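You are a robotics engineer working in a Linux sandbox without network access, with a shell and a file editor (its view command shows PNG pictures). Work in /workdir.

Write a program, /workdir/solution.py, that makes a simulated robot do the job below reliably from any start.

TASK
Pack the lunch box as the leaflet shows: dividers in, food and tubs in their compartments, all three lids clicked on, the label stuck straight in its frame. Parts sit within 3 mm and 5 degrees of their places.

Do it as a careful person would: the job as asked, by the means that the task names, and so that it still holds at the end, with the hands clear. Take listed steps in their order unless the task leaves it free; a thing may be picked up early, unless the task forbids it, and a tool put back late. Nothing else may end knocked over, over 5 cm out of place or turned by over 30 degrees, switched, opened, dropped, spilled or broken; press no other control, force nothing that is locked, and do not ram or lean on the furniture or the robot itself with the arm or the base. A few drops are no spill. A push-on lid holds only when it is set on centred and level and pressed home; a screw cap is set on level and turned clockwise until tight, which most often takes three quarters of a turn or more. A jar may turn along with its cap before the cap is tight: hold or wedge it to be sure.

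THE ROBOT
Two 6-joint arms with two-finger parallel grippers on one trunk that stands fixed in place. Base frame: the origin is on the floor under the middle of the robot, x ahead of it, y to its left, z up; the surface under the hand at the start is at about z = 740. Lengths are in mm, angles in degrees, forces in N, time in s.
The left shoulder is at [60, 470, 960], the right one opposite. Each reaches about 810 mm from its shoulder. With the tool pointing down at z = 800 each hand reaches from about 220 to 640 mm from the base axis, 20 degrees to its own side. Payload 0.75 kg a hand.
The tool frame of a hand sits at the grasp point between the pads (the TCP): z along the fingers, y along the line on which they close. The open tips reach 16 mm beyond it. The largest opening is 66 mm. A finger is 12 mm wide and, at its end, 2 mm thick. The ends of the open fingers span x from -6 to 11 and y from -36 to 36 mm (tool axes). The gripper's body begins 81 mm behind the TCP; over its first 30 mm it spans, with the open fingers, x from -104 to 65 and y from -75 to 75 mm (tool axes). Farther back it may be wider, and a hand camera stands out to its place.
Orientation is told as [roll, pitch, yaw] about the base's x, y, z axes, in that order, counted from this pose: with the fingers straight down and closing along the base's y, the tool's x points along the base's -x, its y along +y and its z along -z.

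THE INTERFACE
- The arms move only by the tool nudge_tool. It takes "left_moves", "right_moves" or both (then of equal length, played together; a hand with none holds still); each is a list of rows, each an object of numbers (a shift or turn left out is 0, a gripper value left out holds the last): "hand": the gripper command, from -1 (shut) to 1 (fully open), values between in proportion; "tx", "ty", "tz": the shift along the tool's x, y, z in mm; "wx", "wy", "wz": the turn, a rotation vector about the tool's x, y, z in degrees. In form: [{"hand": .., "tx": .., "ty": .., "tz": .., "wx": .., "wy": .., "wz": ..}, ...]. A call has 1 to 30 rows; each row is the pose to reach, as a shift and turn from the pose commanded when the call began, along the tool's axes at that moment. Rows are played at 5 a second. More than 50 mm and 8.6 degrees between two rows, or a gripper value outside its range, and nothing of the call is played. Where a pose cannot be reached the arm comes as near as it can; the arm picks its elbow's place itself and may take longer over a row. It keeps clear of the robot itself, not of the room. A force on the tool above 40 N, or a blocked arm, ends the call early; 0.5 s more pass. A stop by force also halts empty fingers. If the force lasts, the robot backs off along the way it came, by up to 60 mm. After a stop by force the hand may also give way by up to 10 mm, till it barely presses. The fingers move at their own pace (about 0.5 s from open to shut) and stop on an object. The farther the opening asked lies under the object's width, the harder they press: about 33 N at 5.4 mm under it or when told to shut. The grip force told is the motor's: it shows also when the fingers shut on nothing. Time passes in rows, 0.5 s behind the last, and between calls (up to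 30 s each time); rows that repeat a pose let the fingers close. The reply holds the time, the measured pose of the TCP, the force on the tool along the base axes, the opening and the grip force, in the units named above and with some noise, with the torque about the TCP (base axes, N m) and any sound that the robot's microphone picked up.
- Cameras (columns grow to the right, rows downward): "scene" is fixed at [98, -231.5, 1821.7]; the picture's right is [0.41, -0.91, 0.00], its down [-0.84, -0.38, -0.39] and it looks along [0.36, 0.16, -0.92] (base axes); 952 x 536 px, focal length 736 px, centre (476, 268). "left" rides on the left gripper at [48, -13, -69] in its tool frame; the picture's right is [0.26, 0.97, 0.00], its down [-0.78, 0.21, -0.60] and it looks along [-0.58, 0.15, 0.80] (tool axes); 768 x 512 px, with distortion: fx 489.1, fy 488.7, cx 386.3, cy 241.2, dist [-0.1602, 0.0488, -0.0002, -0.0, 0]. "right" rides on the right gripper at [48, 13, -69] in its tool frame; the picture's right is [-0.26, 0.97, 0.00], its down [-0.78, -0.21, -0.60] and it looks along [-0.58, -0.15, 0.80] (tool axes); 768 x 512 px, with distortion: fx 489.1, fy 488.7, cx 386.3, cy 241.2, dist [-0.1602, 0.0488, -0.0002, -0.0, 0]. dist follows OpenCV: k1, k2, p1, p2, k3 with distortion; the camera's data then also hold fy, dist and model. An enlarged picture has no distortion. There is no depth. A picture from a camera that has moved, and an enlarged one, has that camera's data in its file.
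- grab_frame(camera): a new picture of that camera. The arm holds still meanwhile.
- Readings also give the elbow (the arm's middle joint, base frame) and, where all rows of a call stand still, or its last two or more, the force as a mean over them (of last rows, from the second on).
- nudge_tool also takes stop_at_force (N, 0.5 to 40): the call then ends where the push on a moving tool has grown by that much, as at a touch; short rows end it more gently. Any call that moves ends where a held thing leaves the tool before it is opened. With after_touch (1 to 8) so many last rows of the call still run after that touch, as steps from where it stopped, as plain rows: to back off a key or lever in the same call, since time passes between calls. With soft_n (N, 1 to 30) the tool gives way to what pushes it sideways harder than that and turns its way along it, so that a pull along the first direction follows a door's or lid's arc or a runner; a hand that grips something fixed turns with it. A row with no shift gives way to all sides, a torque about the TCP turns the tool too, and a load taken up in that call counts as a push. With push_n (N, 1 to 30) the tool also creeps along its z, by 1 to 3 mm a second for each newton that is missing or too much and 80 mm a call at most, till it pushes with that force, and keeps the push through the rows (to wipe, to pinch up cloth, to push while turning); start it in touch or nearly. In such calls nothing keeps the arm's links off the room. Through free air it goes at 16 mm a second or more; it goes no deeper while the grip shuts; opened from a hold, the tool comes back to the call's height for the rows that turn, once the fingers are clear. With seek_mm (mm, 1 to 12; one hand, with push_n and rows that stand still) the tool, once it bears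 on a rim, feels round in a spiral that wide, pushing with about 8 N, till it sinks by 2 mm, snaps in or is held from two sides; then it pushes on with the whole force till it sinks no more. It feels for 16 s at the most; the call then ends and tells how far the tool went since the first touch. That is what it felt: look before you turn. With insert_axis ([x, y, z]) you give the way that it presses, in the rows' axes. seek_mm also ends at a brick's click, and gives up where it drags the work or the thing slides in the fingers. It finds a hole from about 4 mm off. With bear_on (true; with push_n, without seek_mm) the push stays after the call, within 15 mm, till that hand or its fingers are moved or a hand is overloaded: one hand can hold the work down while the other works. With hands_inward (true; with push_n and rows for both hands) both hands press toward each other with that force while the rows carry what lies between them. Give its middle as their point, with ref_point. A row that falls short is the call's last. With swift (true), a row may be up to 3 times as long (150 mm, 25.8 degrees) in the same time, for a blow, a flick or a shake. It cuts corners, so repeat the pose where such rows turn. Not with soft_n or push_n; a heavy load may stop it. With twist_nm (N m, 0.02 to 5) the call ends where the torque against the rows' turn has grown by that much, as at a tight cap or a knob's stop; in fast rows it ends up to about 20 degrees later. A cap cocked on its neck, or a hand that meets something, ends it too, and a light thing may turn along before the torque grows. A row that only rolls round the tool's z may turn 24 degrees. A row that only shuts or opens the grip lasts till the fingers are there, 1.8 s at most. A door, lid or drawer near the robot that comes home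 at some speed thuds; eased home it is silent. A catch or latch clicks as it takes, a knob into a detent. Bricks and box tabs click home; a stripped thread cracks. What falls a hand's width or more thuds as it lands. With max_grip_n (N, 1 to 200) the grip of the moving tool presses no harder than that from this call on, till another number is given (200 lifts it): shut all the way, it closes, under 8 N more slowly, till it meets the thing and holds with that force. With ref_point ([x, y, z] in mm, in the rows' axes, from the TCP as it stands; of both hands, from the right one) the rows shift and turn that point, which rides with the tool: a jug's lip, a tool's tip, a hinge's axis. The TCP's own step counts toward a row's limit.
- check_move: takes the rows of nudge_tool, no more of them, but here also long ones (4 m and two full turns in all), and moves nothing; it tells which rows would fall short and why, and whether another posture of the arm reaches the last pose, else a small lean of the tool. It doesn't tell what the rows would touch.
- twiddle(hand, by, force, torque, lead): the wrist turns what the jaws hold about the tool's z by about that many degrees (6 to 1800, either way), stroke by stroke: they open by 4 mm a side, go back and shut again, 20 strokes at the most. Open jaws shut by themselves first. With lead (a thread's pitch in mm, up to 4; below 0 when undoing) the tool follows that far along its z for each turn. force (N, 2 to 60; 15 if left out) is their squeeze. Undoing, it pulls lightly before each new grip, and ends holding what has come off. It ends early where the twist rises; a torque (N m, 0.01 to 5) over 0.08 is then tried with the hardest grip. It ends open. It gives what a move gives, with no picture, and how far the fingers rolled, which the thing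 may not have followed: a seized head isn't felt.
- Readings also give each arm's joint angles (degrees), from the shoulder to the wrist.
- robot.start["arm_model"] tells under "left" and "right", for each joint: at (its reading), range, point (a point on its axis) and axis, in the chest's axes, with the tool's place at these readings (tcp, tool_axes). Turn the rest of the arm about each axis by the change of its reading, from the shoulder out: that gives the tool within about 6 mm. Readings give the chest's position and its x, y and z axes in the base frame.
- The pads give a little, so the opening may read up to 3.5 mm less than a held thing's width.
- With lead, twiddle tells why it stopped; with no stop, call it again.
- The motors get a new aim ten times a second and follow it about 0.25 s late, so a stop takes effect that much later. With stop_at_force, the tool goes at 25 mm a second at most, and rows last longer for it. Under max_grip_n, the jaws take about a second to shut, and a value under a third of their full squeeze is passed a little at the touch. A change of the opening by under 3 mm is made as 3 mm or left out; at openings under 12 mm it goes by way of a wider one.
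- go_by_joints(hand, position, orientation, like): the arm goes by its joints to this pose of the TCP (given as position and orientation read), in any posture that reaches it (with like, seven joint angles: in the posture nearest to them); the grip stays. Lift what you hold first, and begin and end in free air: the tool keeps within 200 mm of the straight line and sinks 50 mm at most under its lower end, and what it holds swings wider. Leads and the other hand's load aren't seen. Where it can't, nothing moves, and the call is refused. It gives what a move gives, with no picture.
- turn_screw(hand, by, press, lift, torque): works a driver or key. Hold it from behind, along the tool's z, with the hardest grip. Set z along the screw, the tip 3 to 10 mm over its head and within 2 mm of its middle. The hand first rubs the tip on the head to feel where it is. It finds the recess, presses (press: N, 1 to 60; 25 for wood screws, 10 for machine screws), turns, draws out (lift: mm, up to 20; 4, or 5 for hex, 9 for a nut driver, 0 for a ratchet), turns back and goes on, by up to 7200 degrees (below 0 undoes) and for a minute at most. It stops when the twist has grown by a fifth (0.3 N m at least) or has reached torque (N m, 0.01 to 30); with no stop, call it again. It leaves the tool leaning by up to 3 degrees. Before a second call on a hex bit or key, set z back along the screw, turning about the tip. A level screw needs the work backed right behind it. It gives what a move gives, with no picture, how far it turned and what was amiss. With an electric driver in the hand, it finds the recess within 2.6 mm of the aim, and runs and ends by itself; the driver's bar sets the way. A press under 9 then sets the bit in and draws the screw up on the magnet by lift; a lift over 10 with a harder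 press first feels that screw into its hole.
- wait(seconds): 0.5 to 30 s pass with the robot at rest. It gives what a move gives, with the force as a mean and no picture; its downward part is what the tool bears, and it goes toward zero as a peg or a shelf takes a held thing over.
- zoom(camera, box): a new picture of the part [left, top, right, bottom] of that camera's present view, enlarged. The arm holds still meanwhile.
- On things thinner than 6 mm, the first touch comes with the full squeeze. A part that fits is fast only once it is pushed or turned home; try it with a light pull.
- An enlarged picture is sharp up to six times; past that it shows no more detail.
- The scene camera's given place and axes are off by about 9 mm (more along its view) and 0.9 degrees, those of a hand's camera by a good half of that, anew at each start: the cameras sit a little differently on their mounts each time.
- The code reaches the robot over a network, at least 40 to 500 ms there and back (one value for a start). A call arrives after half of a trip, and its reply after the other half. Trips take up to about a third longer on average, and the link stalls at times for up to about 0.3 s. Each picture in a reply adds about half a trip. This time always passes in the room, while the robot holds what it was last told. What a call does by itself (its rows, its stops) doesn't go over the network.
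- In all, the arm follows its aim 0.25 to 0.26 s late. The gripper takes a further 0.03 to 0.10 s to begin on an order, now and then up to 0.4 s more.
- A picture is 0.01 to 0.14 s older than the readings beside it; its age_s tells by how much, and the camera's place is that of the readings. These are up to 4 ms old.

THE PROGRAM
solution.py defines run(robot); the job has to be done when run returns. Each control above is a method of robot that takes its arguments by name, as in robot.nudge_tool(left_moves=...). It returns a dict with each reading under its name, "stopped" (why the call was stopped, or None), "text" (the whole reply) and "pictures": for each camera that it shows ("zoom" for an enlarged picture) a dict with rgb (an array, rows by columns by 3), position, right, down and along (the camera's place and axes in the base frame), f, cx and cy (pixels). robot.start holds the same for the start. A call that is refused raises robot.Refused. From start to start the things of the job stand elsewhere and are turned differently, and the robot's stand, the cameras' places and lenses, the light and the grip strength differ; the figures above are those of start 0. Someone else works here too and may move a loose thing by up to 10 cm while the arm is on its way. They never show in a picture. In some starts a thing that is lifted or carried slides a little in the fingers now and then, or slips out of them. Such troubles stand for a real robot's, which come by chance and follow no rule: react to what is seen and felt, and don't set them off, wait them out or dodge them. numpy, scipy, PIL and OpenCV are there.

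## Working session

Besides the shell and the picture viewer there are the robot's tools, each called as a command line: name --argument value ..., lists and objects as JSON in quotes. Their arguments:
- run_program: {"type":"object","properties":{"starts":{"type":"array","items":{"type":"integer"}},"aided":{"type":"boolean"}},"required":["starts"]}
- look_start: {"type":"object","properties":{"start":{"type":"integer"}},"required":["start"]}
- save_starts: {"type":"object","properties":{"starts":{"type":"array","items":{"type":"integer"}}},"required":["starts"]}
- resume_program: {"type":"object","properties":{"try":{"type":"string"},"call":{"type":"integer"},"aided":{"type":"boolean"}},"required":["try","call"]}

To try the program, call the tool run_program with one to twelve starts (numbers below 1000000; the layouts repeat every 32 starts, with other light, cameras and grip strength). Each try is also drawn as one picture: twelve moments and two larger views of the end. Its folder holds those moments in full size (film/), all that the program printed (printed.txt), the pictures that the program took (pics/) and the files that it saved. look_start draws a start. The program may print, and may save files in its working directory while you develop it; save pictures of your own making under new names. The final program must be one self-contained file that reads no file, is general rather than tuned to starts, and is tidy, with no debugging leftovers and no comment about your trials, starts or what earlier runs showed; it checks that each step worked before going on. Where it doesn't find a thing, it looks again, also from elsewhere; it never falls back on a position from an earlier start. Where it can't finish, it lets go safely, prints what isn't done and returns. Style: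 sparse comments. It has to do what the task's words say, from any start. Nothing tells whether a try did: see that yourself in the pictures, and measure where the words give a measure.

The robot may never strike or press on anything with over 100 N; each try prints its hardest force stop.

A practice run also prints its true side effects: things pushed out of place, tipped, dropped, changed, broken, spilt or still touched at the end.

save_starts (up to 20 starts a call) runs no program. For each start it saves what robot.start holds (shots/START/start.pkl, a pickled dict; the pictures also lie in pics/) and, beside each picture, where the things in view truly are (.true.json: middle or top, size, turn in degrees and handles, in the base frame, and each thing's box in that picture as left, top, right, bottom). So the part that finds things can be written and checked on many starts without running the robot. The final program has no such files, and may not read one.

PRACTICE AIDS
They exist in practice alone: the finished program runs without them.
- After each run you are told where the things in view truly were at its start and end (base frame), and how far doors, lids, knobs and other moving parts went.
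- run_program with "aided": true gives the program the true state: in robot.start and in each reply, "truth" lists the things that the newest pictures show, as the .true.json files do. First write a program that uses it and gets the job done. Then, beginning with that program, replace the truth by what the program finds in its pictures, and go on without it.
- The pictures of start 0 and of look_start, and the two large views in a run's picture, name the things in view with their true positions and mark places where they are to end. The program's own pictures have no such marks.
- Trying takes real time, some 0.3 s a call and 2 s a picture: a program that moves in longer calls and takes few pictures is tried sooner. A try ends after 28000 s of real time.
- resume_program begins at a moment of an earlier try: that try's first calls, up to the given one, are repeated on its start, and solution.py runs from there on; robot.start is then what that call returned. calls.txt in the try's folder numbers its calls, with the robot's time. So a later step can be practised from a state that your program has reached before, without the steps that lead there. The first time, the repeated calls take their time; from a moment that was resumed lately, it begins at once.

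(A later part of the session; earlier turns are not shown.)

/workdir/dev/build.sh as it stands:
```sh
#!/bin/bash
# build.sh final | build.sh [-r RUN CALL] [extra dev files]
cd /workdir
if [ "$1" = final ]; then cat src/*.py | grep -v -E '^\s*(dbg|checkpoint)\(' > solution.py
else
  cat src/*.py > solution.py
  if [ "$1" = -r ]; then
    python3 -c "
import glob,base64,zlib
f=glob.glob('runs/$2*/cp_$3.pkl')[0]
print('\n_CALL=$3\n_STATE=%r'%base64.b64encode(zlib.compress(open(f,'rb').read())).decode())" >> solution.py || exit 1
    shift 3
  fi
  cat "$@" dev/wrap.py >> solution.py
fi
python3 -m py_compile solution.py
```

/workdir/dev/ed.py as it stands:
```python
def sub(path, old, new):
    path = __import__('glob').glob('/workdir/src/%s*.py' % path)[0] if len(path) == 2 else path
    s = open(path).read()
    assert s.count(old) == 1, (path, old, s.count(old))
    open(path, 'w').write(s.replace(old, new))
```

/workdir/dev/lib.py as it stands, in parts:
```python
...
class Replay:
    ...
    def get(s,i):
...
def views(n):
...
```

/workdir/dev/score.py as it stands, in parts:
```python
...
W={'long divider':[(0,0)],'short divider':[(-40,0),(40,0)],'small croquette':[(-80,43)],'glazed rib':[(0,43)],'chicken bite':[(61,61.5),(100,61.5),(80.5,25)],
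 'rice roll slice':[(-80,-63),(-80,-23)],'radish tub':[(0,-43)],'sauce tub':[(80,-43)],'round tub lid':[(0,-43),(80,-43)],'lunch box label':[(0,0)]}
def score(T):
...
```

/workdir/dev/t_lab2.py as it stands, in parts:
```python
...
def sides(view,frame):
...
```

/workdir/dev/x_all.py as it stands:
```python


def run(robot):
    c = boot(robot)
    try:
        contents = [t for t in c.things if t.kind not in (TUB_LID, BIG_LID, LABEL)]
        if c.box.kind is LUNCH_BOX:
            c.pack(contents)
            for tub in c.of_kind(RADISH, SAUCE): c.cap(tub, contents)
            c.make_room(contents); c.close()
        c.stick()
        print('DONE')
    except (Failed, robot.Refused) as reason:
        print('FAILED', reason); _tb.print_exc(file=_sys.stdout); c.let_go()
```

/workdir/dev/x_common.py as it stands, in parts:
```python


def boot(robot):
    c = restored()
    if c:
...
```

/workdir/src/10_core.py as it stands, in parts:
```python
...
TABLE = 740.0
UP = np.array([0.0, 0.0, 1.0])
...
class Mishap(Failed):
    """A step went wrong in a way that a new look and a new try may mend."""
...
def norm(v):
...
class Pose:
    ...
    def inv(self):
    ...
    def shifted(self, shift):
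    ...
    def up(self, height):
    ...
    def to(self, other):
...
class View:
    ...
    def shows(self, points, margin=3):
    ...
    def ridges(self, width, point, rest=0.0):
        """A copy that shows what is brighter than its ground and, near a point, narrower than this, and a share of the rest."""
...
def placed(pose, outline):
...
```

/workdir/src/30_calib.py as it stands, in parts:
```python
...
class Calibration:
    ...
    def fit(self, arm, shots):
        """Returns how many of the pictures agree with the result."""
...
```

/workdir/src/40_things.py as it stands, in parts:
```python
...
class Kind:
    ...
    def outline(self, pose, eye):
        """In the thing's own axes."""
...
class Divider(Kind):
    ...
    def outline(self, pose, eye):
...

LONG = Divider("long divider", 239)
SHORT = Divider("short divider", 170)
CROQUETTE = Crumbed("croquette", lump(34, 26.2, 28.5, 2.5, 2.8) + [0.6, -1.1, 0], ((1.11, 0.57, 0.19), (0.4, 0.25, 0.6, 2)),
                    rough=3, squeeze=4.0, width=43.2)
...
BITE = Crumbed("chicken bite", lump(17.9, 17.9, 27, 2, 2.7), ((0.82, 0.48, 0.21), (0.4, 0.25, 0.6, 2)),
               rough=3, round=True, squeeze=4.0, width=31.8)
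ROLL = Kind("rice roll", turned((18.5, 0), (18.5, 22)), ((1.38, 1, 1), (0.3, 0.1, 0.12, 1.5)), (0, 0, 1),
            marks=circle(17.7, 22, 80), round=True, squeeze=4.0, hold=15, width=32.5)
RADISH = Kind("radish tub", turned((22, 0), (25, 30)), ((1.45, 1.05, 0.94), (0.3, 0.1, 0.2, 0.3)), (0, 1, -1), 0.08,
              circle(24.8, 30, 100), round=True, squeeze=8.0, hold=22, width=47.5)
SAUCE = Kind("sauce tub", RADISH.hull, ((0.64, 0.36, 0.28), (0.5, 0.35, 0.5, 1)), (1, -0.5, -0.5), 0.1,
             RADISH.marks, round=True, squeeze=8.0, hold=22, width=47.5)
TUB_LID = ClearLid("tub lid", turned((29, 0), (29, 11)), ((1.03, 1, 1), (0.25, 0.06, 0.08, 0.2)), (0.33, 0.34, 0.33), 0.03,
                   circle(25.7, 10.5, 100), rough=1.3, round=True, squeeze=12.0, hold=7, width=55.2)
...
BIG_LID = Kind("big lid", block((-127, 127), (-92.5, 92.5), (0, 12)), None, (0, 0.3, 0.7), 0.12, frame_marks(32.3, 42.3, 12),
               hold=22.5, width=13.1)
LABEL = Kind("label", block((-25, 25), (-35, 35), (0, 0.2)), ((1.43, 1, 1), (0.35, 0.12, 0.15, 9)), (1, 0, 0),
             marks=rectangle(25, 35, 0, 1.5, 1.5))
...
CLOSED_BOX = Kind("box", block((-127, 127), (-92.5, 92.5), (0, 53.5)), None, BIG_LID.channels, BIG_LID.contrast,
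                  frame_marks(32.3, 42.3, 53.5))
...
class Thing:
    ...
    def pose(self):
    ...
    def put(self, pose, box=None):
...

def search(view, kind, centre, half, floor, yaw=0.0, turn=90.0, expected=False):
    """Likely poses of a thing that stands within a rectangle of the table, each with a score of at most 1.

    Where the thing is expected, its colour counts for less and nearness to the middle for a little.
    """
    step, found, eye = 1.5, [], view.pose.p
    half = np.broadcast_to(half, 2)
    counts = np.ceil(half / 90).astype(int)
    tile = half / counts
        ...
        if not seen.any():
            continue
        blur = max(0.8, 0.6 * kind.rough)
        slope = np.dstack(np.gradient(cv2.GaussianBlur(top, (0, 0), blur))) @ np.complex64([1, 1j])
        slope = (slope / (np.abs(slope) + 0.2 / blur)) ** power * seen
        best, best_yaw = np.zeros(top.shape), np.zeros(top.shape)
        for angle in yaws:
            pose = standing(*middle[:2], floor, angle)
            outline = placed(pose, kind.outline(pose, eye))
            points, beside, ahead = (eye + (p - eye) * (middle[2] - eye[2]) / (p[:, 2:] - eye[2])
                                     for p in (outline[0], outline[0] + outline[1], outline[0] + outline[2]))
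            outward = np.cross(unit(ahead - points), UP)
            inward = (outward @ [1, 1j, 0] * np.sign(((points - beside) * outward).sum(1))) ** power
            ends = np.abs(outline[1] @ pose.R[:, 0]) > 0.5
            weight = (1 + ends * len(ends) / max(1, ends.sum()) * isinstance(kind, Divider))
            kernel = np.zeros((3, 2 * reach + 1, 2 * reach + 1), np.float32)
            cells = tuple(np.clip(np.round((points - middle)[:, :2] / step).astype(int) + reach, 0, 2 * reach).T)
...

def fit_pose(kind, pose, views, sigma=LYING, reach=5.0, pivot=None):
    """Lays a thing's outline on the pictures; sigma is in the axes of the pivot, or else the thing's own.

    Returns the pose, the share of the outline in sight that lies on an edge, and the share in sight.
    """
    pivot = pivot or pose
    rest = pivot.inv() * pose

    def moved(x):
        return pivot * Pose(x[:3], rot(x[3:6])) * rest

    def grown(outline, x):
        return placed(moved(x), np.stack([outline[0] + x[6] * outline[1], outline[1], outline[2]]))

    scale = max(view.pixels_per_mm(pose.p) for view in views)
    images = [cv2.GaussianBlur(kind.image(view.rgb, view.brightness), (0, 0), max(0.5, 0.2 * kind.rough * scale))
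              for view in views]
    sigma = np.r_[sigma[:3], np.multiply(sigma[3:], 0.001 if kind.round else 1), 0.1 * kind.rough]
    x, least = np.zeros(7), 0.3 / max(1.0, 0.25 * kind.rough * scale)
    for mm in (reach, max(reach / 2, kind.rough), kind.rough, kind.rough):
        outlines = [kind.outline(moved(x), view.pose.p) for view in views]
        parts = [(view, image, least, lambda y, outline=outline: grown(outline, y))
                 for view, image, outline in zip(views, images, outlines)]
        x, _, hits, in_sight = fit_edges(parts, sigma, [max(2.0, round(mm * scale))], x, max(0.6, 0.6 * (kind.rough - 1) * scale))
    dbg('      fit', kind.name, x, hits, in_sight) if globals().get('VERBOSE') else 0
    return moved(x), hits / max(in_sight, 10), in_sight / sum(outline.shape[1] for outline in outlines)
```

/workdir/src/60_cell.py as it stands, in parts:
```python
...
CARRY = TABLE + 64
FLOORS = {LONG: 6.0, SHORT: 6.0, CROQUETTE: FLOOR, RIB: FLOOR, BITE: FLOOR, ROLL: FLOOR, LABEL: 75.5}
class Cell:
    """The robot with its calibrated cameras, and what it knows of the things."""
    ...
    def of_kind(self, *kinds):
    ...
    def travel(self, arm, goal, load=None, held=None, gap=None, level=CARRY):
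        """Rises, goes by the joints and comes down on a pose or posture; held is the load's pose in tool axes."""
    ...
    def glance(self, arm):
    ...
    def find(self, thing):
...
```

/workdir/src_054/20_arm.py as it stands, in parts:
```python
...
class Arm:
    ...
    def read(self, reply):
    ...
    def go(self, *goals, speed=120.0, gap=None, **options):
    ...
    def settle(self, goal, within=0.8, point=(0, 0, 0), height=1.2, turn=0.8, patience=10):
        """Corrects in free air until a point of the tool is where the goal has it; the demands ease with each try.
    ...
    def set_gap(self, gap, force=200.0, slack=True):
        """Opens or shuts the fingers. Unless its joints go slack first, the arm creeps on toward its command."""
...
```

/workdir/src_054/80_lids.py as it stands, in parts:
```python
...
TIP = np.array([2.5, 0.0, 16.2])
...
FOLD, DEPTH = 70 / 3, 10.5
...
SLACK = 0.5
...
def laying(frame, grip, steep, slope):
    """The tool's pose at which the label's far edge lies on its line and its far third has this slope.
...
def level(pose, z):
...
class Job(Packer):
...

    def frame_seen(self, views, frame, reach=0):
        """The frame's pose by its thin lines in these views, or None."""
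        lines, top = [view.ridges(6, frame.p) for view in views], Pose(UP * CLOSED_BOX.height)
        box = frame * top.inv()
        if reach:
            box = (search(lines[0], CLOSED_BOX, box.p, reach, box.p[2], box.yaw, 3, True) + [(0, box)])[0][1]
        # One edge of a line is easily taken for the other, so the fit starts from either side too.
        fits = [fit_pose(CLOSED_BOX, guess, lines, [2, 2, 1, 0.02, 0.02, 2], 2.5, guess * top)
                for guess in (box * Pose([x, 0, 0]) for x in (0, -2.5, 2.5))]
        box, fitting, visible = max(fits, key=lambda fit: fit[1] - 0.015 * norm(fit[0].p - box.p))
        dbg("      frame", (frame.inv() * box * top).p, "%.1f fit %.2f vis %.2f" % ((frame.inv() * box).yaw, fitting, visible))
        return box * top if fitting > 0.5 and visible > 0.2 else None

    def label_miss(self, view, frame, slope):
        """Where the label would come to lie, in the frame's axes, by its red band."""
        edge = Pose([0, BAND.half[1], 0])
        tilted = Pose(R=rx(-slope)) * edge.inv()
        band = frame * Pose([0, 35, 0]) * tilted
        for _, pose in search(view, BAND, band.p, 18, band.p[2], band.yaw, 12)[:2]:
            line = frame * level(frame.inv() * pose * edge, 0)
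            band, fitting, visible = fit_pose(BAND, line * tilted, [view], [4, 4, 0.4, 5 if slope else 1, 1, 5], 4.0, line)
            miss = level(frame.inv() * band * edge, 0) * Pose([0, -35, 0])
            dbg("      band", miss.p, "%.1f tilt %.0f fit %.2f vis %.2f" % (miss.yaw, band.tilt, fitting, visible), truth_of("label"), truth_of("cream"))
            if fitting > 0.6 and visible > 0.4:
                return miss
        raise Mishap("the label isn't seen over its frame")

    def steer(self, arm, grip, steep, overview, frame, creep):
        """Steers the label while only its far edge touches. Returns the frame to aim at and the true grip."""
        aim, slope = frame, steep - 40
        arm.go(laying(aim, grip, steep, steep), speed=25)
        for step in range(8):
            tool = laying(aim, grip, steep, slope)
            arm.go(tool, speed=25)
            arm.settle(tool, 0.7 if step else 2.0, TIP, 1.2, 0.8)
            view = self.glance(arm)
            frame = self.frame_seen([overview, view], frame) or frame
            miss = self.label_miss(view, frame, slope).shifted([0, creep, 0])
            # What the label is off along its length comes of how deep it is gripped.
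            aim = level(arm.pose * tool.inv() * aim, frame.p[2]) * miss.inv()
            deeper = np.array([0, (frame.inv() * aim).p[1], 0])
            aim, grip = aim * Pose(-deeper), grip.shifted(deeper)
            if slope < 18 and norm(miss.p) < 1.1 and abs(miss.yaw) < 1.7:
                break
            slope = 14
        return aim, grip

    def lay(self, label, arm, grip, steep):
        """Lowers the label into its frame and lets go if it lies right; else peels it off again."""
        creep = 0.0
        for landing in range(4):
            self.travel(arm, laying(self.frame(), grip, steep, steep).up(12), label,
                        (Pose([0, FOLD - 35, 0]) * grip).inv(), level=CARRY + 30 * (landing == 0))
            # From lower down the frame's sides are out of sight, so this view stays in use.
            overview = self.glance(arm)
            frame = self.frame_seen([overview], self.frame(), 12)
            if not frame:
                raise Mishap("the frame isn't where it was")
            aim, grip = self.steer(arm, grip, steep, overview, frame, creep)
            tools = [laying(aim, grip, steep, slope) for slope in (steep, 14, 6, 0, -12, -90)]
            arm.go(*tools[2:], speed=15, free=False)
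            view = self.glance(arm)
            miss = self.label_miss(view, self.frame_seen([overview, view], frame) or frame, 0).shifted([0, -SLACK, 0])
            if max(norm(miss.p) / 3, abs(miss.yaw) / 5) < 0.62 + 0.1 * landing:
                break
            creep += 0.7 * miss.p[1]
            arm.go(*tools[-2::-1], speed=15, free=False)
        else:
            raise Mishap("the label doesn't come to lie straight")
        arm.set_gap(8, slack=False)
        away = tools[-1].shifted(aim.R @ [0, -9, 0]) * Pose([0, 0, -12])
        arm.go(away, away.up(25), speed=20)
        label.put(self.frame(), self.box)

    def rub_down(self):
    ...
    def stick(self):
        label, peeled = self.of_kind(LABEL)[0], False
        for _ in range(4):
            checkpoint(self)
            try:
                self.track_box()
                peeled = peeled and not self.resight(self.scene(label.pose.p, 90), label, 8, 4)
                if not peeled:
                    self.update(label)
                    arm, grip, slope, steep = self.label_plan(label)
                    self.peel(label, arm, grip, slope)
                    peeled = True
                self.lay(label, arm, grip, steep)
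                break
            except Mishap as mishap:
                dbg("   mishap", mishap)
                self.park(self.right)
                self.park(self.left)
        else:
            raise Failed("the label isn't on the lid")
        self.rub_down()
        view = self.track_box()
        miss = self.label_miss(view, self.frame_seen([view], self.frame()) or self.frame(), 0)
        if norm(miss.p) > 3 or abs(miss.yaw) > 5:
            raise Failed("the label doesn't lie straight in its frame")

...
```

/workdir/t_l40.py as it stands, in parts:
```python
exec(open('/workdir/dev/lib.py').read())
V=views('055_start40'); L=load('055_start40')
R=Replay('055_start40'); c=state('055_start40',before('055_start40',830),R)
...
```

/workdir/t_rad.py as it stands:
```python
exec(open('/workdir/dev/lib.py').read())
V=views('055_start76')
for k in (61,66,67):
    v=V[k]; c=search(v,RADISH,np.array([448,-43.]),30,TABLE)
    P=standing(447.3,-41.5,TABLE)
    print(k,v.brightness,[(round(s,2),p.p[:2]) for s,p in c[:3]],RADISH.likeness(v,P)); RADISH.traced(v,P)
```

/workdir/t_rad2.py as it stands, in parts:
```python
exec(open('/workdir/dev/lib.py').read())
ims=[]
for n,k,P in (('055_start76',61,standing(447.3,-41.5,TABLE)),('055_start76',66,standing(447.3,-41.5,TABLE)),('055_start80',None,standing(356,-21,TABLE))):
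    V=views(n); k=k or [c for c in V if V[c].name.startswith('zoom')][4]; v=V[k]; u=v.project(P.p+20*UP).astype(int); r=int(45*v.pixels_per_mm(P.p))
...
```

View /workdir/v/a.png

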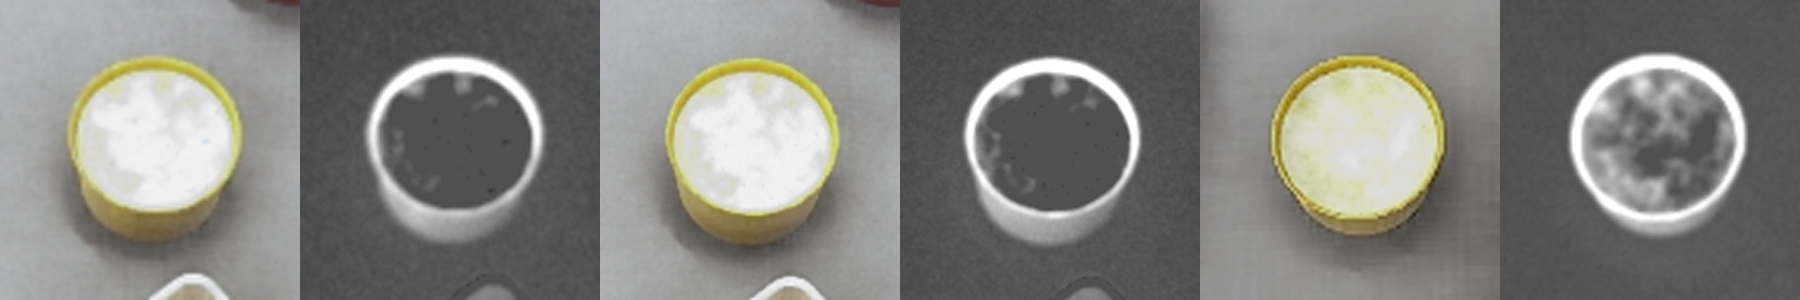

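```bash
cd /workdir && cat > t_rad3.py <<'E'
exec(open('/workdir/dev/lib.py').read())
def dbg(*a): pass
src=open('src/40_things.py').read()
s=src[src.index('def search('):src.index('def fit_pose(')]
s=s.replace("outline = placed(pose, kind.outline(pose, eye))","outline = placed(pose, kind.outline(pose, eye)); outline[0] += GROW*outline[1]")
exec(s)
names={'radish tub':RADISH,'sauce tub':SAUCE,'rice roll':ROLL,'long div':LONG,'short div':SHORT,'box label':LABEL}
for n in ('055_start76','055_start80','055_start40','055_start66','055_start67','055_start70'):
    V=views(n); ks=[c for c in V if V[c].name.startswith('zoom')][2:7]
    for k in ks:
        v=V[k]
        for t in v.truth:
            kind=next((K for w,K in names.items() if w in t['name'] and 'lid' not in t['name']),None)
            if not kind: continue
            c=np.array(t['centre'],float); 
            if not v.shows(c+kind.hull*[1,1,0]).all(): continue
            out=[]
            for GROW in (0,0.6,1.2):
                r=search(v,kind,c,45,TABLE+FLOORS.get(kind,0),t['yaw'],10)
                good=[s for s,p in r if norm(p.p[:2]-c[:2])<5]; bad=[s for s,p in r if norm(p.p[:2]-c[:2])>8]
                out.append('%.2f/%.2f'%(max(good+[0]),max(bad+[0])))
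            print(n,k,kind.name,out)
E
python3 t_rad3.py | sort -k3,4 -s | head -90
```

```text
055_start66 63 label ['0.00/0.40', '0.00/0.47', '0.00/0.48']
055_start66 59 label ['0.00/0.45', '0.00/0.49', '0.00/0.47']
055_start40 62 label ['0.70/0.44', '0.71/0.42', '0.70/0.41']
055_start70 63 label ['0.77/0.49', '0.77/0.44', '0.76/0.43']
055_start67 64 label ['0.78/0.52', '0.78/0.41', '0.77/0.44']
055_start76 63 label ['0.79/0.50', '0.79/0.46', '0.78/0.44']
055_start80 62 label ['0.83/0.46', '0.83/0.45', '0.81/0.45']
055_start67 60 label ['0.83/0.46', '0.83/0.46', '0.81/0.46']
055_start80 58 label ['0.84/0.46', '0.83/0.46', '0.81/0.46']
055_start76 59 long divider ['0.74/0.46', '0.75/0.47', '0.72/0.46']
055_start76 61 long divider ['0.73/0.53', '0.75/0.54', '0.74/0.55']
055_start80 58 long divider ['0.72/0.46', '0.75/0.46', '0.74/0.45']
055_start80 60 long divider ['0.73/0.44', '0.73/0.45', '0.74/0.45']
055_start80 61 long divider ['0.54/0.54', '0.56/0.55', '0.56/0.54']
055_start40 58 long divider ['0.69/0.48', '0.68/0.48', '0.68/0.49']
055_start40 60 long divider ['0.67/0.42', '0.67/0.44', '0.67/0.44']
055_start66 59 long divider ['0.76/0.42', '0.76/0.44', '0.75/0.45']
055_start66 61 long divider ['0.74/0.44', '0.74/0.45', '0.73/0.45']
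055_start67 60 long divider ['0.00/0.45', '0.00/0.46', '0.00/0.46']
055_start67 62 long divider ['0.00/0.44', '0.00/0.45', '0.00/0.46']
055_start70 59 long divider ['0.74/0.46', '0.75/0.46', '0.74/0.46']
055_start70 61 long divider ['0.71/0.47', '0.73/0.48', '0.73/0.49']
055_start76 59 radish tub ['0.23/0.05', '0.49/0.00', '0.60/0.00']
055_start76 60 radish tub ['0.23/0.05', '0.50/0.04', '0.63/0.00']
055_start76 61 radish tub ['0.24/0.06', '0.51/0.00', '0.62/0.00']
055_start80 59 radish tub ['0.67/0.08', '0.79/0.09', '0.80/0.09']
055_start80 60 radish tub ['0.66/0.06', '0.77/0.06', '0.79/0.05']
055_start80 62 radish tub ['0.64/0.08', '0.76/0.10', '0.78/0.10']
055_start40 58 radish tub ['0.67/0.08', '0.73/0.08', '0.74/0.08']
055_start40 59 radish tub ['0.64/0.10', '0.71/0.11', '0.72/0.11']
055_start40 60 radish tub ['0.66/0.09', '0.74/0.08', '0.75/0.08']
055_start40 61 radish tub ['0.66/0.07', '0.73/0.08', '0.74/0.08']
055_start66 61 radish tub ['0.62/0.09', '0.71/0.06', '0.74/0.06']
055_start66 62 radish tub ['0.65/0.08', '0.73/0.07', '0.74/0.08']
055_start67 60 radish tub ['0.00/0.66', '0.00/0.81', '0.00/0.82']
055_start67 61 radish tub ['0.00/0.67', '0.00/0.81', '0.00/0.82']
055_start67 62 radish tub ['0.00/0.68', '0.00/0.81', '0.00/0.84']
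055_start67 63 radish tub ['0.00/0.66', '0.00/0.81', '0.00/0.83']
055_start70 59 radish tub ['0.66/0.08', '0.78/0.08', '0.80/0.08']
055_start70 61 radish tub ['0.63/0.08', '0.73/0.08', '0.75/0.08']
055_start70 62 radish tub ['0.63/0.09', '0.74/0.09', '0.76/0.08']
055_start76 59 rice roll ['0.79/0.22', '0.78/0.22', '0.70/0.23']
055_start76 59 rice roll ['0.83/0.22', '0.82/0.22', '0.76/0.23']
055_start76 60 rice roll ['0.79/0.23', '0.77/0.22', '0.70/0.22']
055_start76 60 rice roll ['0.83/0.22', '0.81/0.22', '0.75/0.22']
055_start76 61 rice roll ['0.79/0.21', '0.77/0.20', '0.69/0.20']
055_start76 61 rice roll ['0.82/0.19', '0.81/0.20', '0.75/0.20']
055_start80 58 rice roll ['0.81/0.18', '0.77/0.19', '0.65/0.20']
055_start80 59 rice roll ['0.80/0.23', '0.77/0.24', '0.65/0.25']
055_start80 59 rice roll ['0.81/0.23', '0.78/0.24', '0.69/0.25']
055_start80 60 rice roll ['0.82/0.21', '0.79/0.22', '0.68/0.22']
055_start80 62 rice roll ['0.76/0.27', '0.73/0.28', '0.63/0.29']
055_start80 62 rice roll ['0.77/0.28', '0.74/0.28', '0.65/0.29']
055_start40 59 rice roll ['0.68/0.23', '0.66/0.25', '0.58/0.24']
055_start40 59 rice roll ['0.77/0.24', '0.75/0.25', '0.69/0.25']
055_start40 60 rice roll ['0.75/0.19', '0.72/0.19', '0.63/0.18']
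055_start66 60 rice roll ['0.64/0.24', '0.64/0.25', '0.60/0.26']
055_start66 60 rice roll ['0.72/0.26', '0.71/0.26', '0.67/0.26']
055_start66 61 rice roll ['0.79/0.15', '0.77/0.15', '0.72/0.15']
055_start67 60 rice roll ['0.00/0.18', '0.00/0.13', '0.00/0.13']
055_start67 60 rice roll ['0.00/0.18', '0.00/0.18', '0.00/0.19']
055_start67 61 rice roll ['0.00/0.19', '0.00/0.14', '0.00/0.16']
055_start67 61 rice roll ['0.00/0.20', '0.00/0.20', '0.00/0.21']
055_start67 62 rice roll ['0.00/0.18', '0.00/0.18', '0.00/0.13']
055_start67 62 rice roll ['0.00/0.17', '0.00/0.18', '0.00/0.18']
055_start70 60 rice roll ['0.67/0.27', '0.66/0.28', '0.62/0.30']
055_start70 60 rice roll ['0.72/0.27', '0.71/0.28', '0.67/0.29']
055_start70 61 rice roll ['0.73/0.20', '0.72/0.21', '0.68/0.22']
055_start70 62 rice roll ['0.73/0.14', '0.72/0.14', '0.67/0.15']
055_start76 59 sauce tub ['0.82/0.33', '0.83/0.00', '0.83/0.00']
055_start76 60 sauce tub ['0.83/0.31', '0.84/0.29', '0.83/0.28']
055_start76 61 sauce tub ['0.83/0.32', '0.84/0.30', '0.84/0.29']
055_start76 62 sauce tub ['0.84/0.31', '0.85/0.30', '0.85/0.29']
055_start80 59 sauce tub ['0.81/0.34', '0.82/0.30', '0.82/0.29']
055_start80 60 sauce tub ['0.82/0.35', '0.83/0.32', '0.83/0.01']
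055_start80 61 sauce tub ['0.82/0.35', '0.84/0.33', '0.84/0.32']
055_start40 58 sauce tub ['0.75/0.34', '0.79/0.27', '0.79/0.26']
055_start40 60 sauce tub ['0.76/0.35', '0.79/0.28', '0.79/0.24']
055_start40 61 sauce tub ['0.77/0.36', '0.80/0.29', '0.80/0.26']
055_start66 61 sauce tub ['0.82/0.32', '0.83/0.00', '0.82/0.00']
055_start66 62 sauce tub ['0.83/0.03', '0.84/0.00', '0.84/0.00']
055_start67 60 sauce tub ['0.00/0.83', '0.00/0.85', '0.00/0.84']
055_start67 61 sauce tub ['0.00/0.83', '0.00/0.84', '0.00/0.84']
055_start67 62 sauce tub ['0.00/0.83', '0.00/0.85', '0.00/0.84']
055_start67 63 sauce tub ['0.00/0.83', '0.00/0.84', '0.00/0.84']
055_start70 59 sauce tub ['0.84/0.03', '0.86/0.03', '0.85/0.03']
055_start70 61 sauce tub ['0.82/0.02', '0.84/0.01', '0.83/0.01']
055_start70 62 sauce tub ['0.83/0.02', '0.84/0.02', '0.84/0.19']
055_start76 59 short divider ['0.66/0.76', '0.66/0.76', '0.66/0.75']
055_start76 59 short divider ['0.73/0.68', '0.74/0.68', '0.74/0.67']
```

```bash
cd /workdir && python3 - <<'E'
exec(open('dev/ed.py').read())
sub('40',"""            outline = placed(pose, kind.outline(pose, eye))
            points, beside""","""            outline = placed(pose, kind.outline(pose, eye))
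            # At this coarse step a thin bright line looks wider than it is.
            outline[0] += 0.6 * outline[1]
            points, beside""")
E
python3 t_rad.py; cat t_fr.py | head -40; cat t_exp.py
```

```text
61 205.892333984375 [(np.float64(0.51), array([446.5, -41.5]))] 0.7719772499793855
      traced radish tub [447.24 -41.25 740.  ] -0.0 fit 0.74 vis 1.00 like 0.77 
66 207.8738250732422 [(np.float64(0.6), array([446.5, -43. ]))] 0.7734017857555099
      traced radish tub [447.   -41.59 740.  ] -0.0 fit 1.00 vis 1.00 like 0.77 
67 200.1484832763672 [(np.float64(0.44), array([446.5, -41.5])), (np.float64(0.02), array([442. , -50.5]))] 0.7896556588425848
      traced radish tub [447.87 -40.59 740.  ] -0.0 fit 0.63 vis 1.00 like 0.79 
exec(open('/workdir/dev/lib.py').read())
import re
data=[]
for d in sorted(glob.glob('runs/055*')+glob.glob('runs/051*')+glob.glob('runs/04[3-7]*')):
    n=os.path.basename(d)
    if not os.path.exists(d+'/dev.txt'): continue
    txt=open(d+'/dev.txt').read()
    if 'label plan' not in txt or '\n_CALL=' in open(d+'/solution.py').read(): continue
    txt=txt[txt.rindex('label plan'):]
    fr=[int(x) for x in re.findall(r'\[(\d+)\]       frame',txt)]; bd=re.findall(r'\[(\d+)\]       band \[([^]]*)\] ([-\d.]+) tilt (\d+)',txt)
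    bc=[int(b[0]) for b in bd]
    if len(bc)<3: continue
    V=views(n)
    if not V[bc[-1]].name.startswith('zoom'): continue
    ov=max(k for k in fr if k not in bc); seq=[k for k in fr if ov<k<bc[-1]]
    bx=re.findall(r'sight box \[([^]]*)\] ([-\d.]+)',open(d+'/dev.txt').read().split('label plan')[-2])[-1]
    box=standing(*map(float,bx[0].split()),float(bx[1]))
    def pack(v): return (np.uint8(np.clip(v.rgb*v.white,0,255).round()),v.f,v.centre,v.dist,v.pose.p,v.pose.R,np.packbits(v.hidden),v.white)
    data.append((n,box.p,box.R,[pack(V[k]) for k in [ov]+seq],np.array(bd[-1][1].split(),float),np.array(bd[-2][1].split(),float)))
pickle.dump(data,open('/tmp/fr.pkl','wb')); print(len(data))
exec(open('/workdir/dev/lib.py').read())
rows=[]
for s in sorted(map(int,os.listdir('shots'))):
    st=start(s); p=st['pictures']['scene']; v=View(p,told_pose(p))
    b=[t for t in truth(s) if 'cream' in t['name']][0]
    pts=np.array([[b['centre'][0]+x,b['centre'][1]+y,TABLE] for x in range(60,220,15) for y in range(200,420,15)])
    uv=v.project(pts); c=np.median(np.column_stack([v.sample(v.rgb[...,k],uv) for k in range(3)]),0)
    g=v.grey; patch=g[int(uv[:,1].mean())-25:int(uv[:,1].mean())+25,int(uv[:,0].mean())-25:int(uv[:,0].mean())+25]
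    noise=np.median(np.abs(patch-cv2.medianBlur(patch,5)))
    rows.append((c.max(),s,c,noise))
for m,s,c,n in sorted(rows,key=lambda r:r[0]): print(s,c.round(),round(float(n),1),end=' | ')
```

```bash
cd /workdir && for s in 40 66 70; do echo == $s; sed -n '/label plan/,$p' runs/055_start$s/dev.txt | grep -v -E "sight|traced|came|way|checkpoint" | cut -c1-190; done
```

```text
== 40
[815] label plan (np.float64(1.895247916699168), 5) (35, 55)
[819]    label [-1.64 -0.1   1.74 -0.26 -0.32 -0.1 ] fit 0.99 vis 0.75 [([486.0, -458.0, 815.0], -79.0, 0)]
[825]    pinch [-1.7   0.39 -2.49 -0.08  0.68  0.  ] 19.2 [([486.0, -458.0, 816.0], -79.0, 0)]
[827]    pinched [-0.1   0.5   1.19 -0.04  0.04  0.03] 0.0 [([490.0, -457.0, 822.0], -79.0, 0)]
[833]       frame [-0.28  0.21  0.06] 0.0 fit 1.00 vis 0.59
[838]       frame [-0.25  0.02 -1.03] -0.3 fit 0.75 vis 0.57
[838]       band [1.14 4.58 0.  ] -0.0 tilt 4 fit 1.00 vis 0.78 [([363.0, -160.0, 809.0], -11.0, 29)] [([360.0, -170.0, 765.0], -11.0, 0)]
[843]       frame [ 0.25 -0.01  1.02] 0.3 fit 0.52 vis 0.57
[843]       band [-0.65  0.55  0.  ] -0.4 tilt 10 fit 1.00 vis 0.78 [([361.0, -163.0, 810.0], -11.0, 27)] [([357.0, -174.0, 765.0], -11.0, 0)]
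[845]       frame [-0. -0. -0.] 0.0 fit 0.58 vis 0.52
[845]       band [0.89 0.39 0.  ] 0.3 tilt 3 fit 1.00 vis 0.79 [([362.0, -165.0, 804.0], -10.0, 1)] [([357.0, -174.0, 765.0], -11.0, 0)]
[854]       frame [ 0.1   0.01 -0.27] -0.0 fit 0.99 vis 1.00
[854]       band [3.91 5.33 0.  ] 0.6 tilt 1 fit 1.00 vis 1.00 [([362.0, -169.0, 793.0], -10.0, 0)] [([357.0, -174.0, 765.0], -11.0, 0)]
FAILED the label doesn't lie straight in its frame
Traceback (most recent call last):
  File "solution.py", line 2524, in run
    c.stick()
    ~~~~~~~^^
  File "solution.py", line 2446, in stick
    raise Failed("the label doesn't lie straight in its frame")
<run_path>.Failed: the label doesn't lie straight in its frame
real 1781 s, cpu 156 s, sim 1447.7
== 66
[733] label plan (np.float64(0.1763782449111266), 0) (25, 60)
[738]    label [-2.54  0.29  1.22 -0.08  0.01 -0.02] fit 0.96 vis 0.81 [([482.0, -386.0, 815.0], -101.0, 0)]
[743]    pinch [-1.16 -0.04 -2.7  -0.18  0.17  0.12] 15.1 [([482.0, -386.0, 815.0], -101.0, 0)]
[745]    pinched [ 0.09 -0.16  0.22 -0.47 -0.18  0.08] 0.0 [([483.0, -386.0, 820.0], -101.0, 0)]
[750]       frame [ 0.57 -0.02  0.61] 0.0 fit 0.67 vis 0.47
[753]       frame [0.1  0.03 0.18] 0.0 fit 0.68 vis 0.40
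[753]       band [-1.85  4.26  0.  ] -0.1 tilt 15 fit 0.99 vis 0.75 [([361.0, -169.0, 812.0], -85.0, 31)] [([349.0, -171.0, 765.0], -85.0, 0)]
[756]       frame [-0.47  0.04 -0.61] 0.3 fit 0.69 vis 0.43
[756]       band [1.22 0.31 0.  ] -0.4 tilt 14 fit 1.00 vis 0.75 [([357.0, -172.0, 812.0], -85.0, 30)] [([349.0, -171.0, 765.0], -85.0, 0)]
[760]       frame [0.19 0.01 0.24] -0.1 fit 0.68 vis 0.41
[760]       band [0.03 0.5  0.  ] 0.3 tilt 14 fit 0.99 vis 0.75 [([357.0, -171.0, 812.0], -85.0, 31)] [([349.0, -171.0, 765.0], -85.0, 0)]
[762]       frame [-0.79  0.02  0.19] 0.1 fit 0.55 vis 0.47
[762]       band [1.25 0.16 0.  ] -0.2 tilt 4 fit 1.00 vis 0.76 [([354.0, -172.0, 804.0], -85.0, 4)] [([349.0, -171.0, 765.0], -85.0, 0)]
[773]       frame [ 0.09  0.31 -1.78] -0.0 fit 1.00 vis 1.00
[773]       band [ 1.31 -0.86  0.  ] 0.1 tilt 0 fit 1.00 vis 1.00 [([348.0, -173.0, 793.0], -85.0, 0)] [([349.0, -171.0, 765.0], -85.0, 0)]
DONE
real 1705 s, cpu 122 s, sim 1380.7
== 70
[833] label plan (np.float64(3.644984894654954), 4) (40, 75)
[837]    label [-2.79 -0.36  1.65 -0.01 -0.25 -0.23] fit 1.00 vis 0.90 [([467.0, -554.0, 815.0], -95.0, 0)]
[842]    pinch [-1.92  1.23 -3.51  0.22  0.83  0.05] 21.1 [([467.0, -554.0, 816.0], -95.0, 0)]
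[844]    pinched [ 0.22  0.54  2.19 -0.12 -0.27 -0.02] 0.0 [([472.0, -554.0, 823.0], -95.0, 0)]
[850]       frame [ 0.09 -0.22  0.46] 0.0 fit 0.70 vis 0.56
[853]       frame [0.09 0.03 0.12] -0.1 fit 0.77 vis 0.57
[853]       band [0.05 5.81 0.  ] 0.1 tilt 24 fit 0.98 vis 1.00 [([352.0, -200.0, 817.0], -86.0, 43)] [([334.0, -201.0, 765.0], 93.0, 0)]
[858]       frame [-0.01  0.05  0.14] -0.0 fit 0.82 vis 0.56
[858]       band [-0.11 -0.31  0.  ] 0.2 tilt 12 fit 1.00 vis 1.00 [([344.0, -201.0, 814.0], -86.0, 34)] [([334.0, -201.0, 765.0], 93.0, 0)]
[860]       frame [-0.37  0.09 -0.18] 0.3 fit 0.78 vis 0.57
[860]       band [-0.66  0.69  0.  ] -0.2 tilt 1 fit 1.00 vis 0.92 [([343.0, -200.0, 805.0], -86.0, 2)] [([334.0, -201.0, 765.0], 93.0, 0)]
[869]       frame [-0.    0.45 -1.98] -0.0 fit 1.00 vis 1.00
[869]       band [-0.22  0.39  0.  ] 0.0 tilt 0 fit 1.00 vis 1.00 [([334.0, -201.0, 793.0], -86.0, 0)] [([334.0, -201.0, 765.0], 93.0, 0)]
DONE
real 1868 s, cpu 168 s, sim 1580.6
```

```bash
cd /workdir && python3 - <<'E'
exec(open('dev/ed.py').read())
s=open('src/80_lids.py').read()
a=s.index("    def frame_seen(self"); b=s.index("    def label_miss(self")
s=s[:a]+'''    def frame_seen(self, view, frame):
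        """The frame's pose by its thin lines, near the given one, or None."""
        lines, top = view.ridges(6, frame.p), Pose(UP * CLOSED_BOX.height)
        box = frame * top.inv()
        # One edge of a line is easily taken for the other, so the fit starts from all sides.
        guesses = [box * Pose([x, y, 0]) for x, y in ((0, 0), (-2.5, 0), (2.5, 0), (0, -2.5), (0, 2.5))]
        guesses += [pose for _, pose in search(lines, CLOSED_BOX, box.p, 12, box.p[2], box.yaw, 3, True)[:1]]
        fits = [fit_pose(CLOSED_BOX, guess, [lines], [2, 2, 0.5, 0.02, 0.02, 2], 2.5, guess * top) for guess in guesses]
        box, fitting, visible = max(fits, key=lambda fit: fit[1] - 0.015 * norm(fit[0].p - box.p))
        dbg("      frame", (frame.inv() * box * top).p, "%.1f fit %.2f vis %.2f" % ((frame.inv() * box).yaw, fitting, visible))
        return box * top if fitting > 0.45 and visible > 0.1 else None

'''+s[b:]
a=s.index("    def steer(self"); b=s.index("        arm.set_gap(8, slack=False)")
s=s[:a]+'''    def steer(self, arm, grip, steep, frame, creep):
        """Steers the label while only its far edge touches. Returns the frame, the frame to aim at and the true grip."""
        aim, slope, height = frame, max(20, steep - 40), frame.p[2]
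        arm.go(laying(aim, grip, steep, steep), speed=25)
        for step in range(8):
            tool, lifted = (laying(aim, grip, steep, angle) for angle in (slope, steep))
            arm.go(tool, speed=25)
            arm.settle(tool, 0.7 if step else 2.0, TIP, 1.2, 0.8)
            view, before = self.glance(arm), frame
            frame = self.frame_seen(view, level(frame, height)) or frame
            miss = self.label_miss(view, frame, slope).shifted([0, creep, 0])
            # What the label is off along its length comes of how deep it is gripped.
            aim = level(arm.pose * tool.inv() * aim, frame.p[2]) * miss.inv()
            deeper = np.array([0, (frame.inv() * aim).p[1], 0])
            aim, grip = aim * Pose(-deeper), grip.shifted(deeper)
            if slope < 18 and norm(miss.p) < 1.1 and abs(miss.yaw) < 1.7:
                break
            # If the box has come along, the glue has taken hold.
            if step and norm((frame.p - before.p)[:2]) > 1.5:
                arm.go(lifted.up(2), speed=20, free=False)
            slope = 14
        return level(frame, height), aim, grip

    def lay(self, label, arm, grip, steep):
        """Lowers the label into its frame and lets go if it lies right; else peels it off again."""
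        frame, creep, grip = self.frame(), 0.0, grip.shifted([0, -3.5, 0])
        for landing in range(5):
            self.travel(arm, laying(frame, grip, steep, steep).up(12), label,
                        (Pose([0, FOLD - 35, 0]) * grip).inv(), level=CARRY + 30 * (landing == 0))
            frame = self.frame_seen(self.glance(arm), level(frame, self.frame().p[2]))
            if not frame:
                raise Mishap("the frame isn't where it was")
            frame, aim, grip = self.steer(arm, grip, steep, frame, creep)
            tools = [laying(aim, grip, steep, slope) for slope in (steep, 14, 6, 0, -12, -90)]
            arm.go(*tools[2:], speed=15, free=False)
            view = self.glance(arm)
            frame = self.frame_seen(view, frame) or frame
            miss = self.label_miss(view, frame, 0).shifted([0, -SLACK, 0])
            if max(norm(miss.p) / 3, abs(miss.yaw) / 5) < 0.5 + 0.12 * landing:
                break
            creep += 0.7 * miss.p[1]
            arm.go(*tools[-2::-1], speed=15, free=False)
        else:
            raise Mishap("the label doesn't come to lie straight")
'''+s[b:]
s=s.replace("self.frame_seen([view], self.frame())","self.frame_seen(view, self.frame())")
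s=s.replace("        label.put(self.frame(), self.box)\n","        self.box.put(level(frame, TABLE))\n        label.put(self.frame(), self.box)\n")
open('src/80_lids.py','w').write(s)
E
grep -n "checkpoint" runs/055_start40/dev.txt | tail -2; for s in 66 70 73; do grep -n "checkpoint" runs/055_start$s/dev.txt | tail -1; done; dev/build.sh -r 055_start40 813 dev/x_common.py dev/x_all.py; ls runs/055_start40/cp_8*
```

```text
729:== checkpoint 772 t 1312.7
755:== checkpoint 813 t 1377.2
732:== checkpoint 731 t 1307.1
789:== checkpoint 831 t 1509.6
682:== checkpoint 672 t 1350.3
runs/055_start40/cp_813.pkl
```

resume_program --try "runs/055_start40" --call 813 --aided true

```text
start 40: the program ran to its end; ended at 1447 s after 39 calls; force stops 0; side effects: none; picture: runs/058_start40/film.png
truly, at the start (base frame, mm): cream lunch box middle [366.0, -174.0, 765.0], turned -8.0 degrees; long divider middle [602.0, -125.0, 766.0], turned -90.0 degrees; short divider middle [532.0, -125.0, 766.0], turned -90.0 degrees; short divider middle [567.0, -125.0, 766.0], turned -90.0 degrees; small croquette middle [350.0, 251.0, 759.0], turned -89.0 degrees; glazed rib middle [351.0, 151.0, 758.0], turned -89.0 degrees; rice roll slice middle [352.0, 56.0, 755.0], turned -89.0 degrees; rice roll slice middle [276.0, 55.0, 755.0], turned -89.0 degrees; chicken bite middle [272.0, 254.0, 758.0], turned -89.0 degrees; chicken bite middle [272.0, 187.0, 758.0], turned -89.0 degrees; chicken bite middle [273.0, 120.0, 758.0], turned -89.0 degrees; radish tub middle [476.0, 39.0, 755.0], turned 63.0 degrees; sauce tub middle [579.0, 38.0, 755.0], turned 1.0 degrees; lunch box label middle [486.0, -458.0, 815.0], turned -79.0 degrees; round tub lid middle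 [733.0, 214.0, 745.0], turned -175.0 degrees; round tub lid middle [599.0, 274.0, 745.0], turned 104.0 degrees
truly, at the end (base frame, mm): cream lunch box middle [360.0, -171.0, 765.0], turned -11.0 degrees; long divider middle [360.0, -170.0, 764.0], turned -11.0 degrees; short divider middle [400.0, -178.0, 764.0], turned -101.0 degrees; short divider middle [321.0, -163.0, 764.0], turned -101.0 degrees; small croquette middle [289.0, -113.0, 759.0], turned -11.0 degrees; glazed rib middle [367.0, -129.0, 758.0], turned -11.0 degrees; rice roll slice middle [277.0, -180.0, 755.0], turned -99.0 degrees; rice roll slice middle [269.0, -218.0, 755.0], turned -101.0 degrees; chicken bite middle [470.0, -129.0, 758.0], turned 169.0 degrees; chicken bite middle [432.0, -122.0, 758.0], turned 170.0 degrees; chicken bite middle [443.0, -162.0, 758.0], turned -113.0 degrees; radish tub middle [352.0, -212.0, 759.0], turned 23.0 degrees; sauce tub middle [430.0, -228.0, 759.0], turned -84.0 degrees; lunch box label middle [361.0, -171.0, 793.0], turned -11.0 degrees; round tub lid middle [430.0, -228.0, 773.0], turned 128.0 degrees; round tub lid middle [352.0, -212.0, 773.0], turned 33.0 degrees
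```

```bash
cd /workdir && sed -n '/label plan/,$p' runs/058_start40/dev.txt | grep -v -E "sight|traced|came|way|checkpoint" | cut -c1-190; cat > dev/x_over.py <<'E'


def run(robot):
    c = boot(robot)
    real_scene_seek = Cell.seek
    def seek(self, view, thing, centre, half):
        if view.pose.p[2] > 1500: return False
        r = real_scene_seek(self, view, thing, centre, half)
        dbg('  hand seek', thing.kind.name, centre, half, r)
        return r
    Cell.seek = seek
    for kind in (LONG, CROQUETTE, BITE, RADISH, TUB_LID, BIG_LID, LABEL):
        t = c.of_kind(kind)[0]; was = t.pose
        t.put(None); t.last = None
        try:
            c.find(t); dbg('FOUND', kind.name, was.p, was.to(t.pose))
        except Failed as e:
            dbg('NOT', e); t.put(was)
E
dev/build.sh dev/x_common.py dev/x_over.py
```

```text
[815] label plan (np.float64(1.8951448073634416), 5) (35, 55)
[819]    label [-1.47  0.11  1.56 -0.19 -0.34 -0.08] fit 0.99 vis 0.68 [([486.0, -458.0, 815.0], -79.0, 0)]
[823]    pinch [-1.49  0.45 -4.72  0.17  0.93  0.01] 18.9 [([486.0, -458.0, 815.0], -79.0, 0)]
[825]    pinched [ 0.92  0.73 -0.11  0.19  0.06  0.11] 0.0 [([488.0, -458.0, 822.0], -79.0, 0)]
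[831]       frame [-0.46  0.13  0.22] 0.0 fit 1.00 vis 0.61
[834]       frame [0.23 0.13 0.01] -0.0 fit 0.99 vis 0.58
[834]       band [ 1.22 -1.35  0.  ] 0.2 tilt 20 fit 0.99 vis 0.73 [([363.0, -164.0, 813.0], -10.0, 33)] [([361.0, -169.0, 765.0], -11.0, 0)]
[837]       frame [ 0.03 -0.07 -0.06] 0.0 fit 0.98 vis 0.57
[837]       band [-0.72 -0.4   0.  ] 0.2 tilt 13 fit 1.00 vis 0.75 [([361.0, -163.0, 811.0], -10.0, 29)] [([361.0, -169.0, 765.0], -11.0, 0)]
[839]       frame [-0.21  0.1  -0.02] 0.0 fit 0.90 vis 0.45
[839]       band [0.99 0.32 0.  ] -0.1 tilt 0 fit 1.00 vis 0.76 [([362.0, -165.0, 803.0], -11.0, 2)] [([361.0, -169.0, 765.0], -11.0, 0)]
[852]       frame [ 0.3   0.06 -0.83] 0.0 fit 0.99 vis 1.00
[852]       band [1.11 0.2  0.  ] -0.1 tilt 1 fit 1.00 vis 1.00 [([361.0, -171.0, 793.0], -11.0, 0)] [([360.0, -171.0, 765.0], -11.0, 0)]
DONE
real 85 s, cpu 3 s, sim 1446.7
```

run_program --starts '[100]' --aided true

```text
start 100: the program ran to its end; ended at 324 s after 141 calls; force stops 0; side effects: none; picture: runs/059_start100/film.png
truly, at the start (base frame, mm): cream lunch box middle [316.0, -143.0, 765.0], turned -82.0 degrees; long divider middle [538.0, -154.0, 766.0], turned -100.0 degrees; short divider middle [470.0, -141.0, 766.0], turned -100.0 degrees; short divider middle [504.0, -147.0, 766.0], turned -100.0 degrees; small croquette middle [317.0, 264.0, 759.0], turned -92.0 degrees; glazed rib middle [315.0, 164.0, 758.0], turned -92.0 degrees; rice roll slice middle [311.0, 69.0, 755.0], turned -92.0 degrees; rice roll slice middle [235.0, 71.0, 755.0], turned -92.0 degrees; chicken bite middle [240.0, 271.0, 758.0], turned -92.0 degrees; chicken bite middle [238.0, 204.0, 758.0], turned -92.0 degrees; chicken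 bite middle [236.0, 137.0, 758.0], turned -92.0 degrees; radish tub middle [460.0, 238.0, 755.0], turned -2.0 degrees; sauce tub middle [415.0, 39.0, 755.0], turned -176.0 degrees; lunch box label middle [455.0, -418.0, 815.0], turned -97.0 degrees; round tub lid middle [500.0, 58.0, 745.0], turned -180.0 degrees; round tub lid middle [572.0, 284.0, 745.0], turned 103.0 degrees
truly, at the end (base frame, mm): cream lunch box middle [316.0, -143.0, 765.0], turned -82.0 degrees; long divider middle [538.0, -154.0, 766.0], turned -100.0 degrees; short divider middle [470.0, -141.0, 766.0], turned -100.0 degrees; short divider middle [504.0, -147.0, 766.0], turned -100.0 degrees; small croquette middle [317.0, 264.0, 759.0], turned -92.0 degrees; glazed rib middle [315.0, 164.0, 758.0], turned -92.0 degrees; rice roll slice middle [311.0, 69.0, 755.0], turned -92.0 degrees; rice roll slice middle [235.0, 71.0, 755.0], turned -92.0 degrees; chicken bite middle [240.0, 271.0, 758.0], turned -92.0 degrees; chicken bite middle [238.0, 204.0, 758.0], turned -92.0 degrees; chicken bite middle [236.0, 137.0, 758.0], turned -92.0 degrees; radish tub middle [460.0, 238.0, 755.0], turned -2.0 degrees; sauce tub middle [415.0, 39.0, 755.0], turned -176.0 degrees; lunch box label middle [455.0, -418.0, 815.0], turned -97.0 degrees; round tub lid middle [500.0, 58.0, 745.0], turned -180.0 degrees; round tub lid middle [572.0, 284.0, 745.0], turned 103.0 degrees
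```

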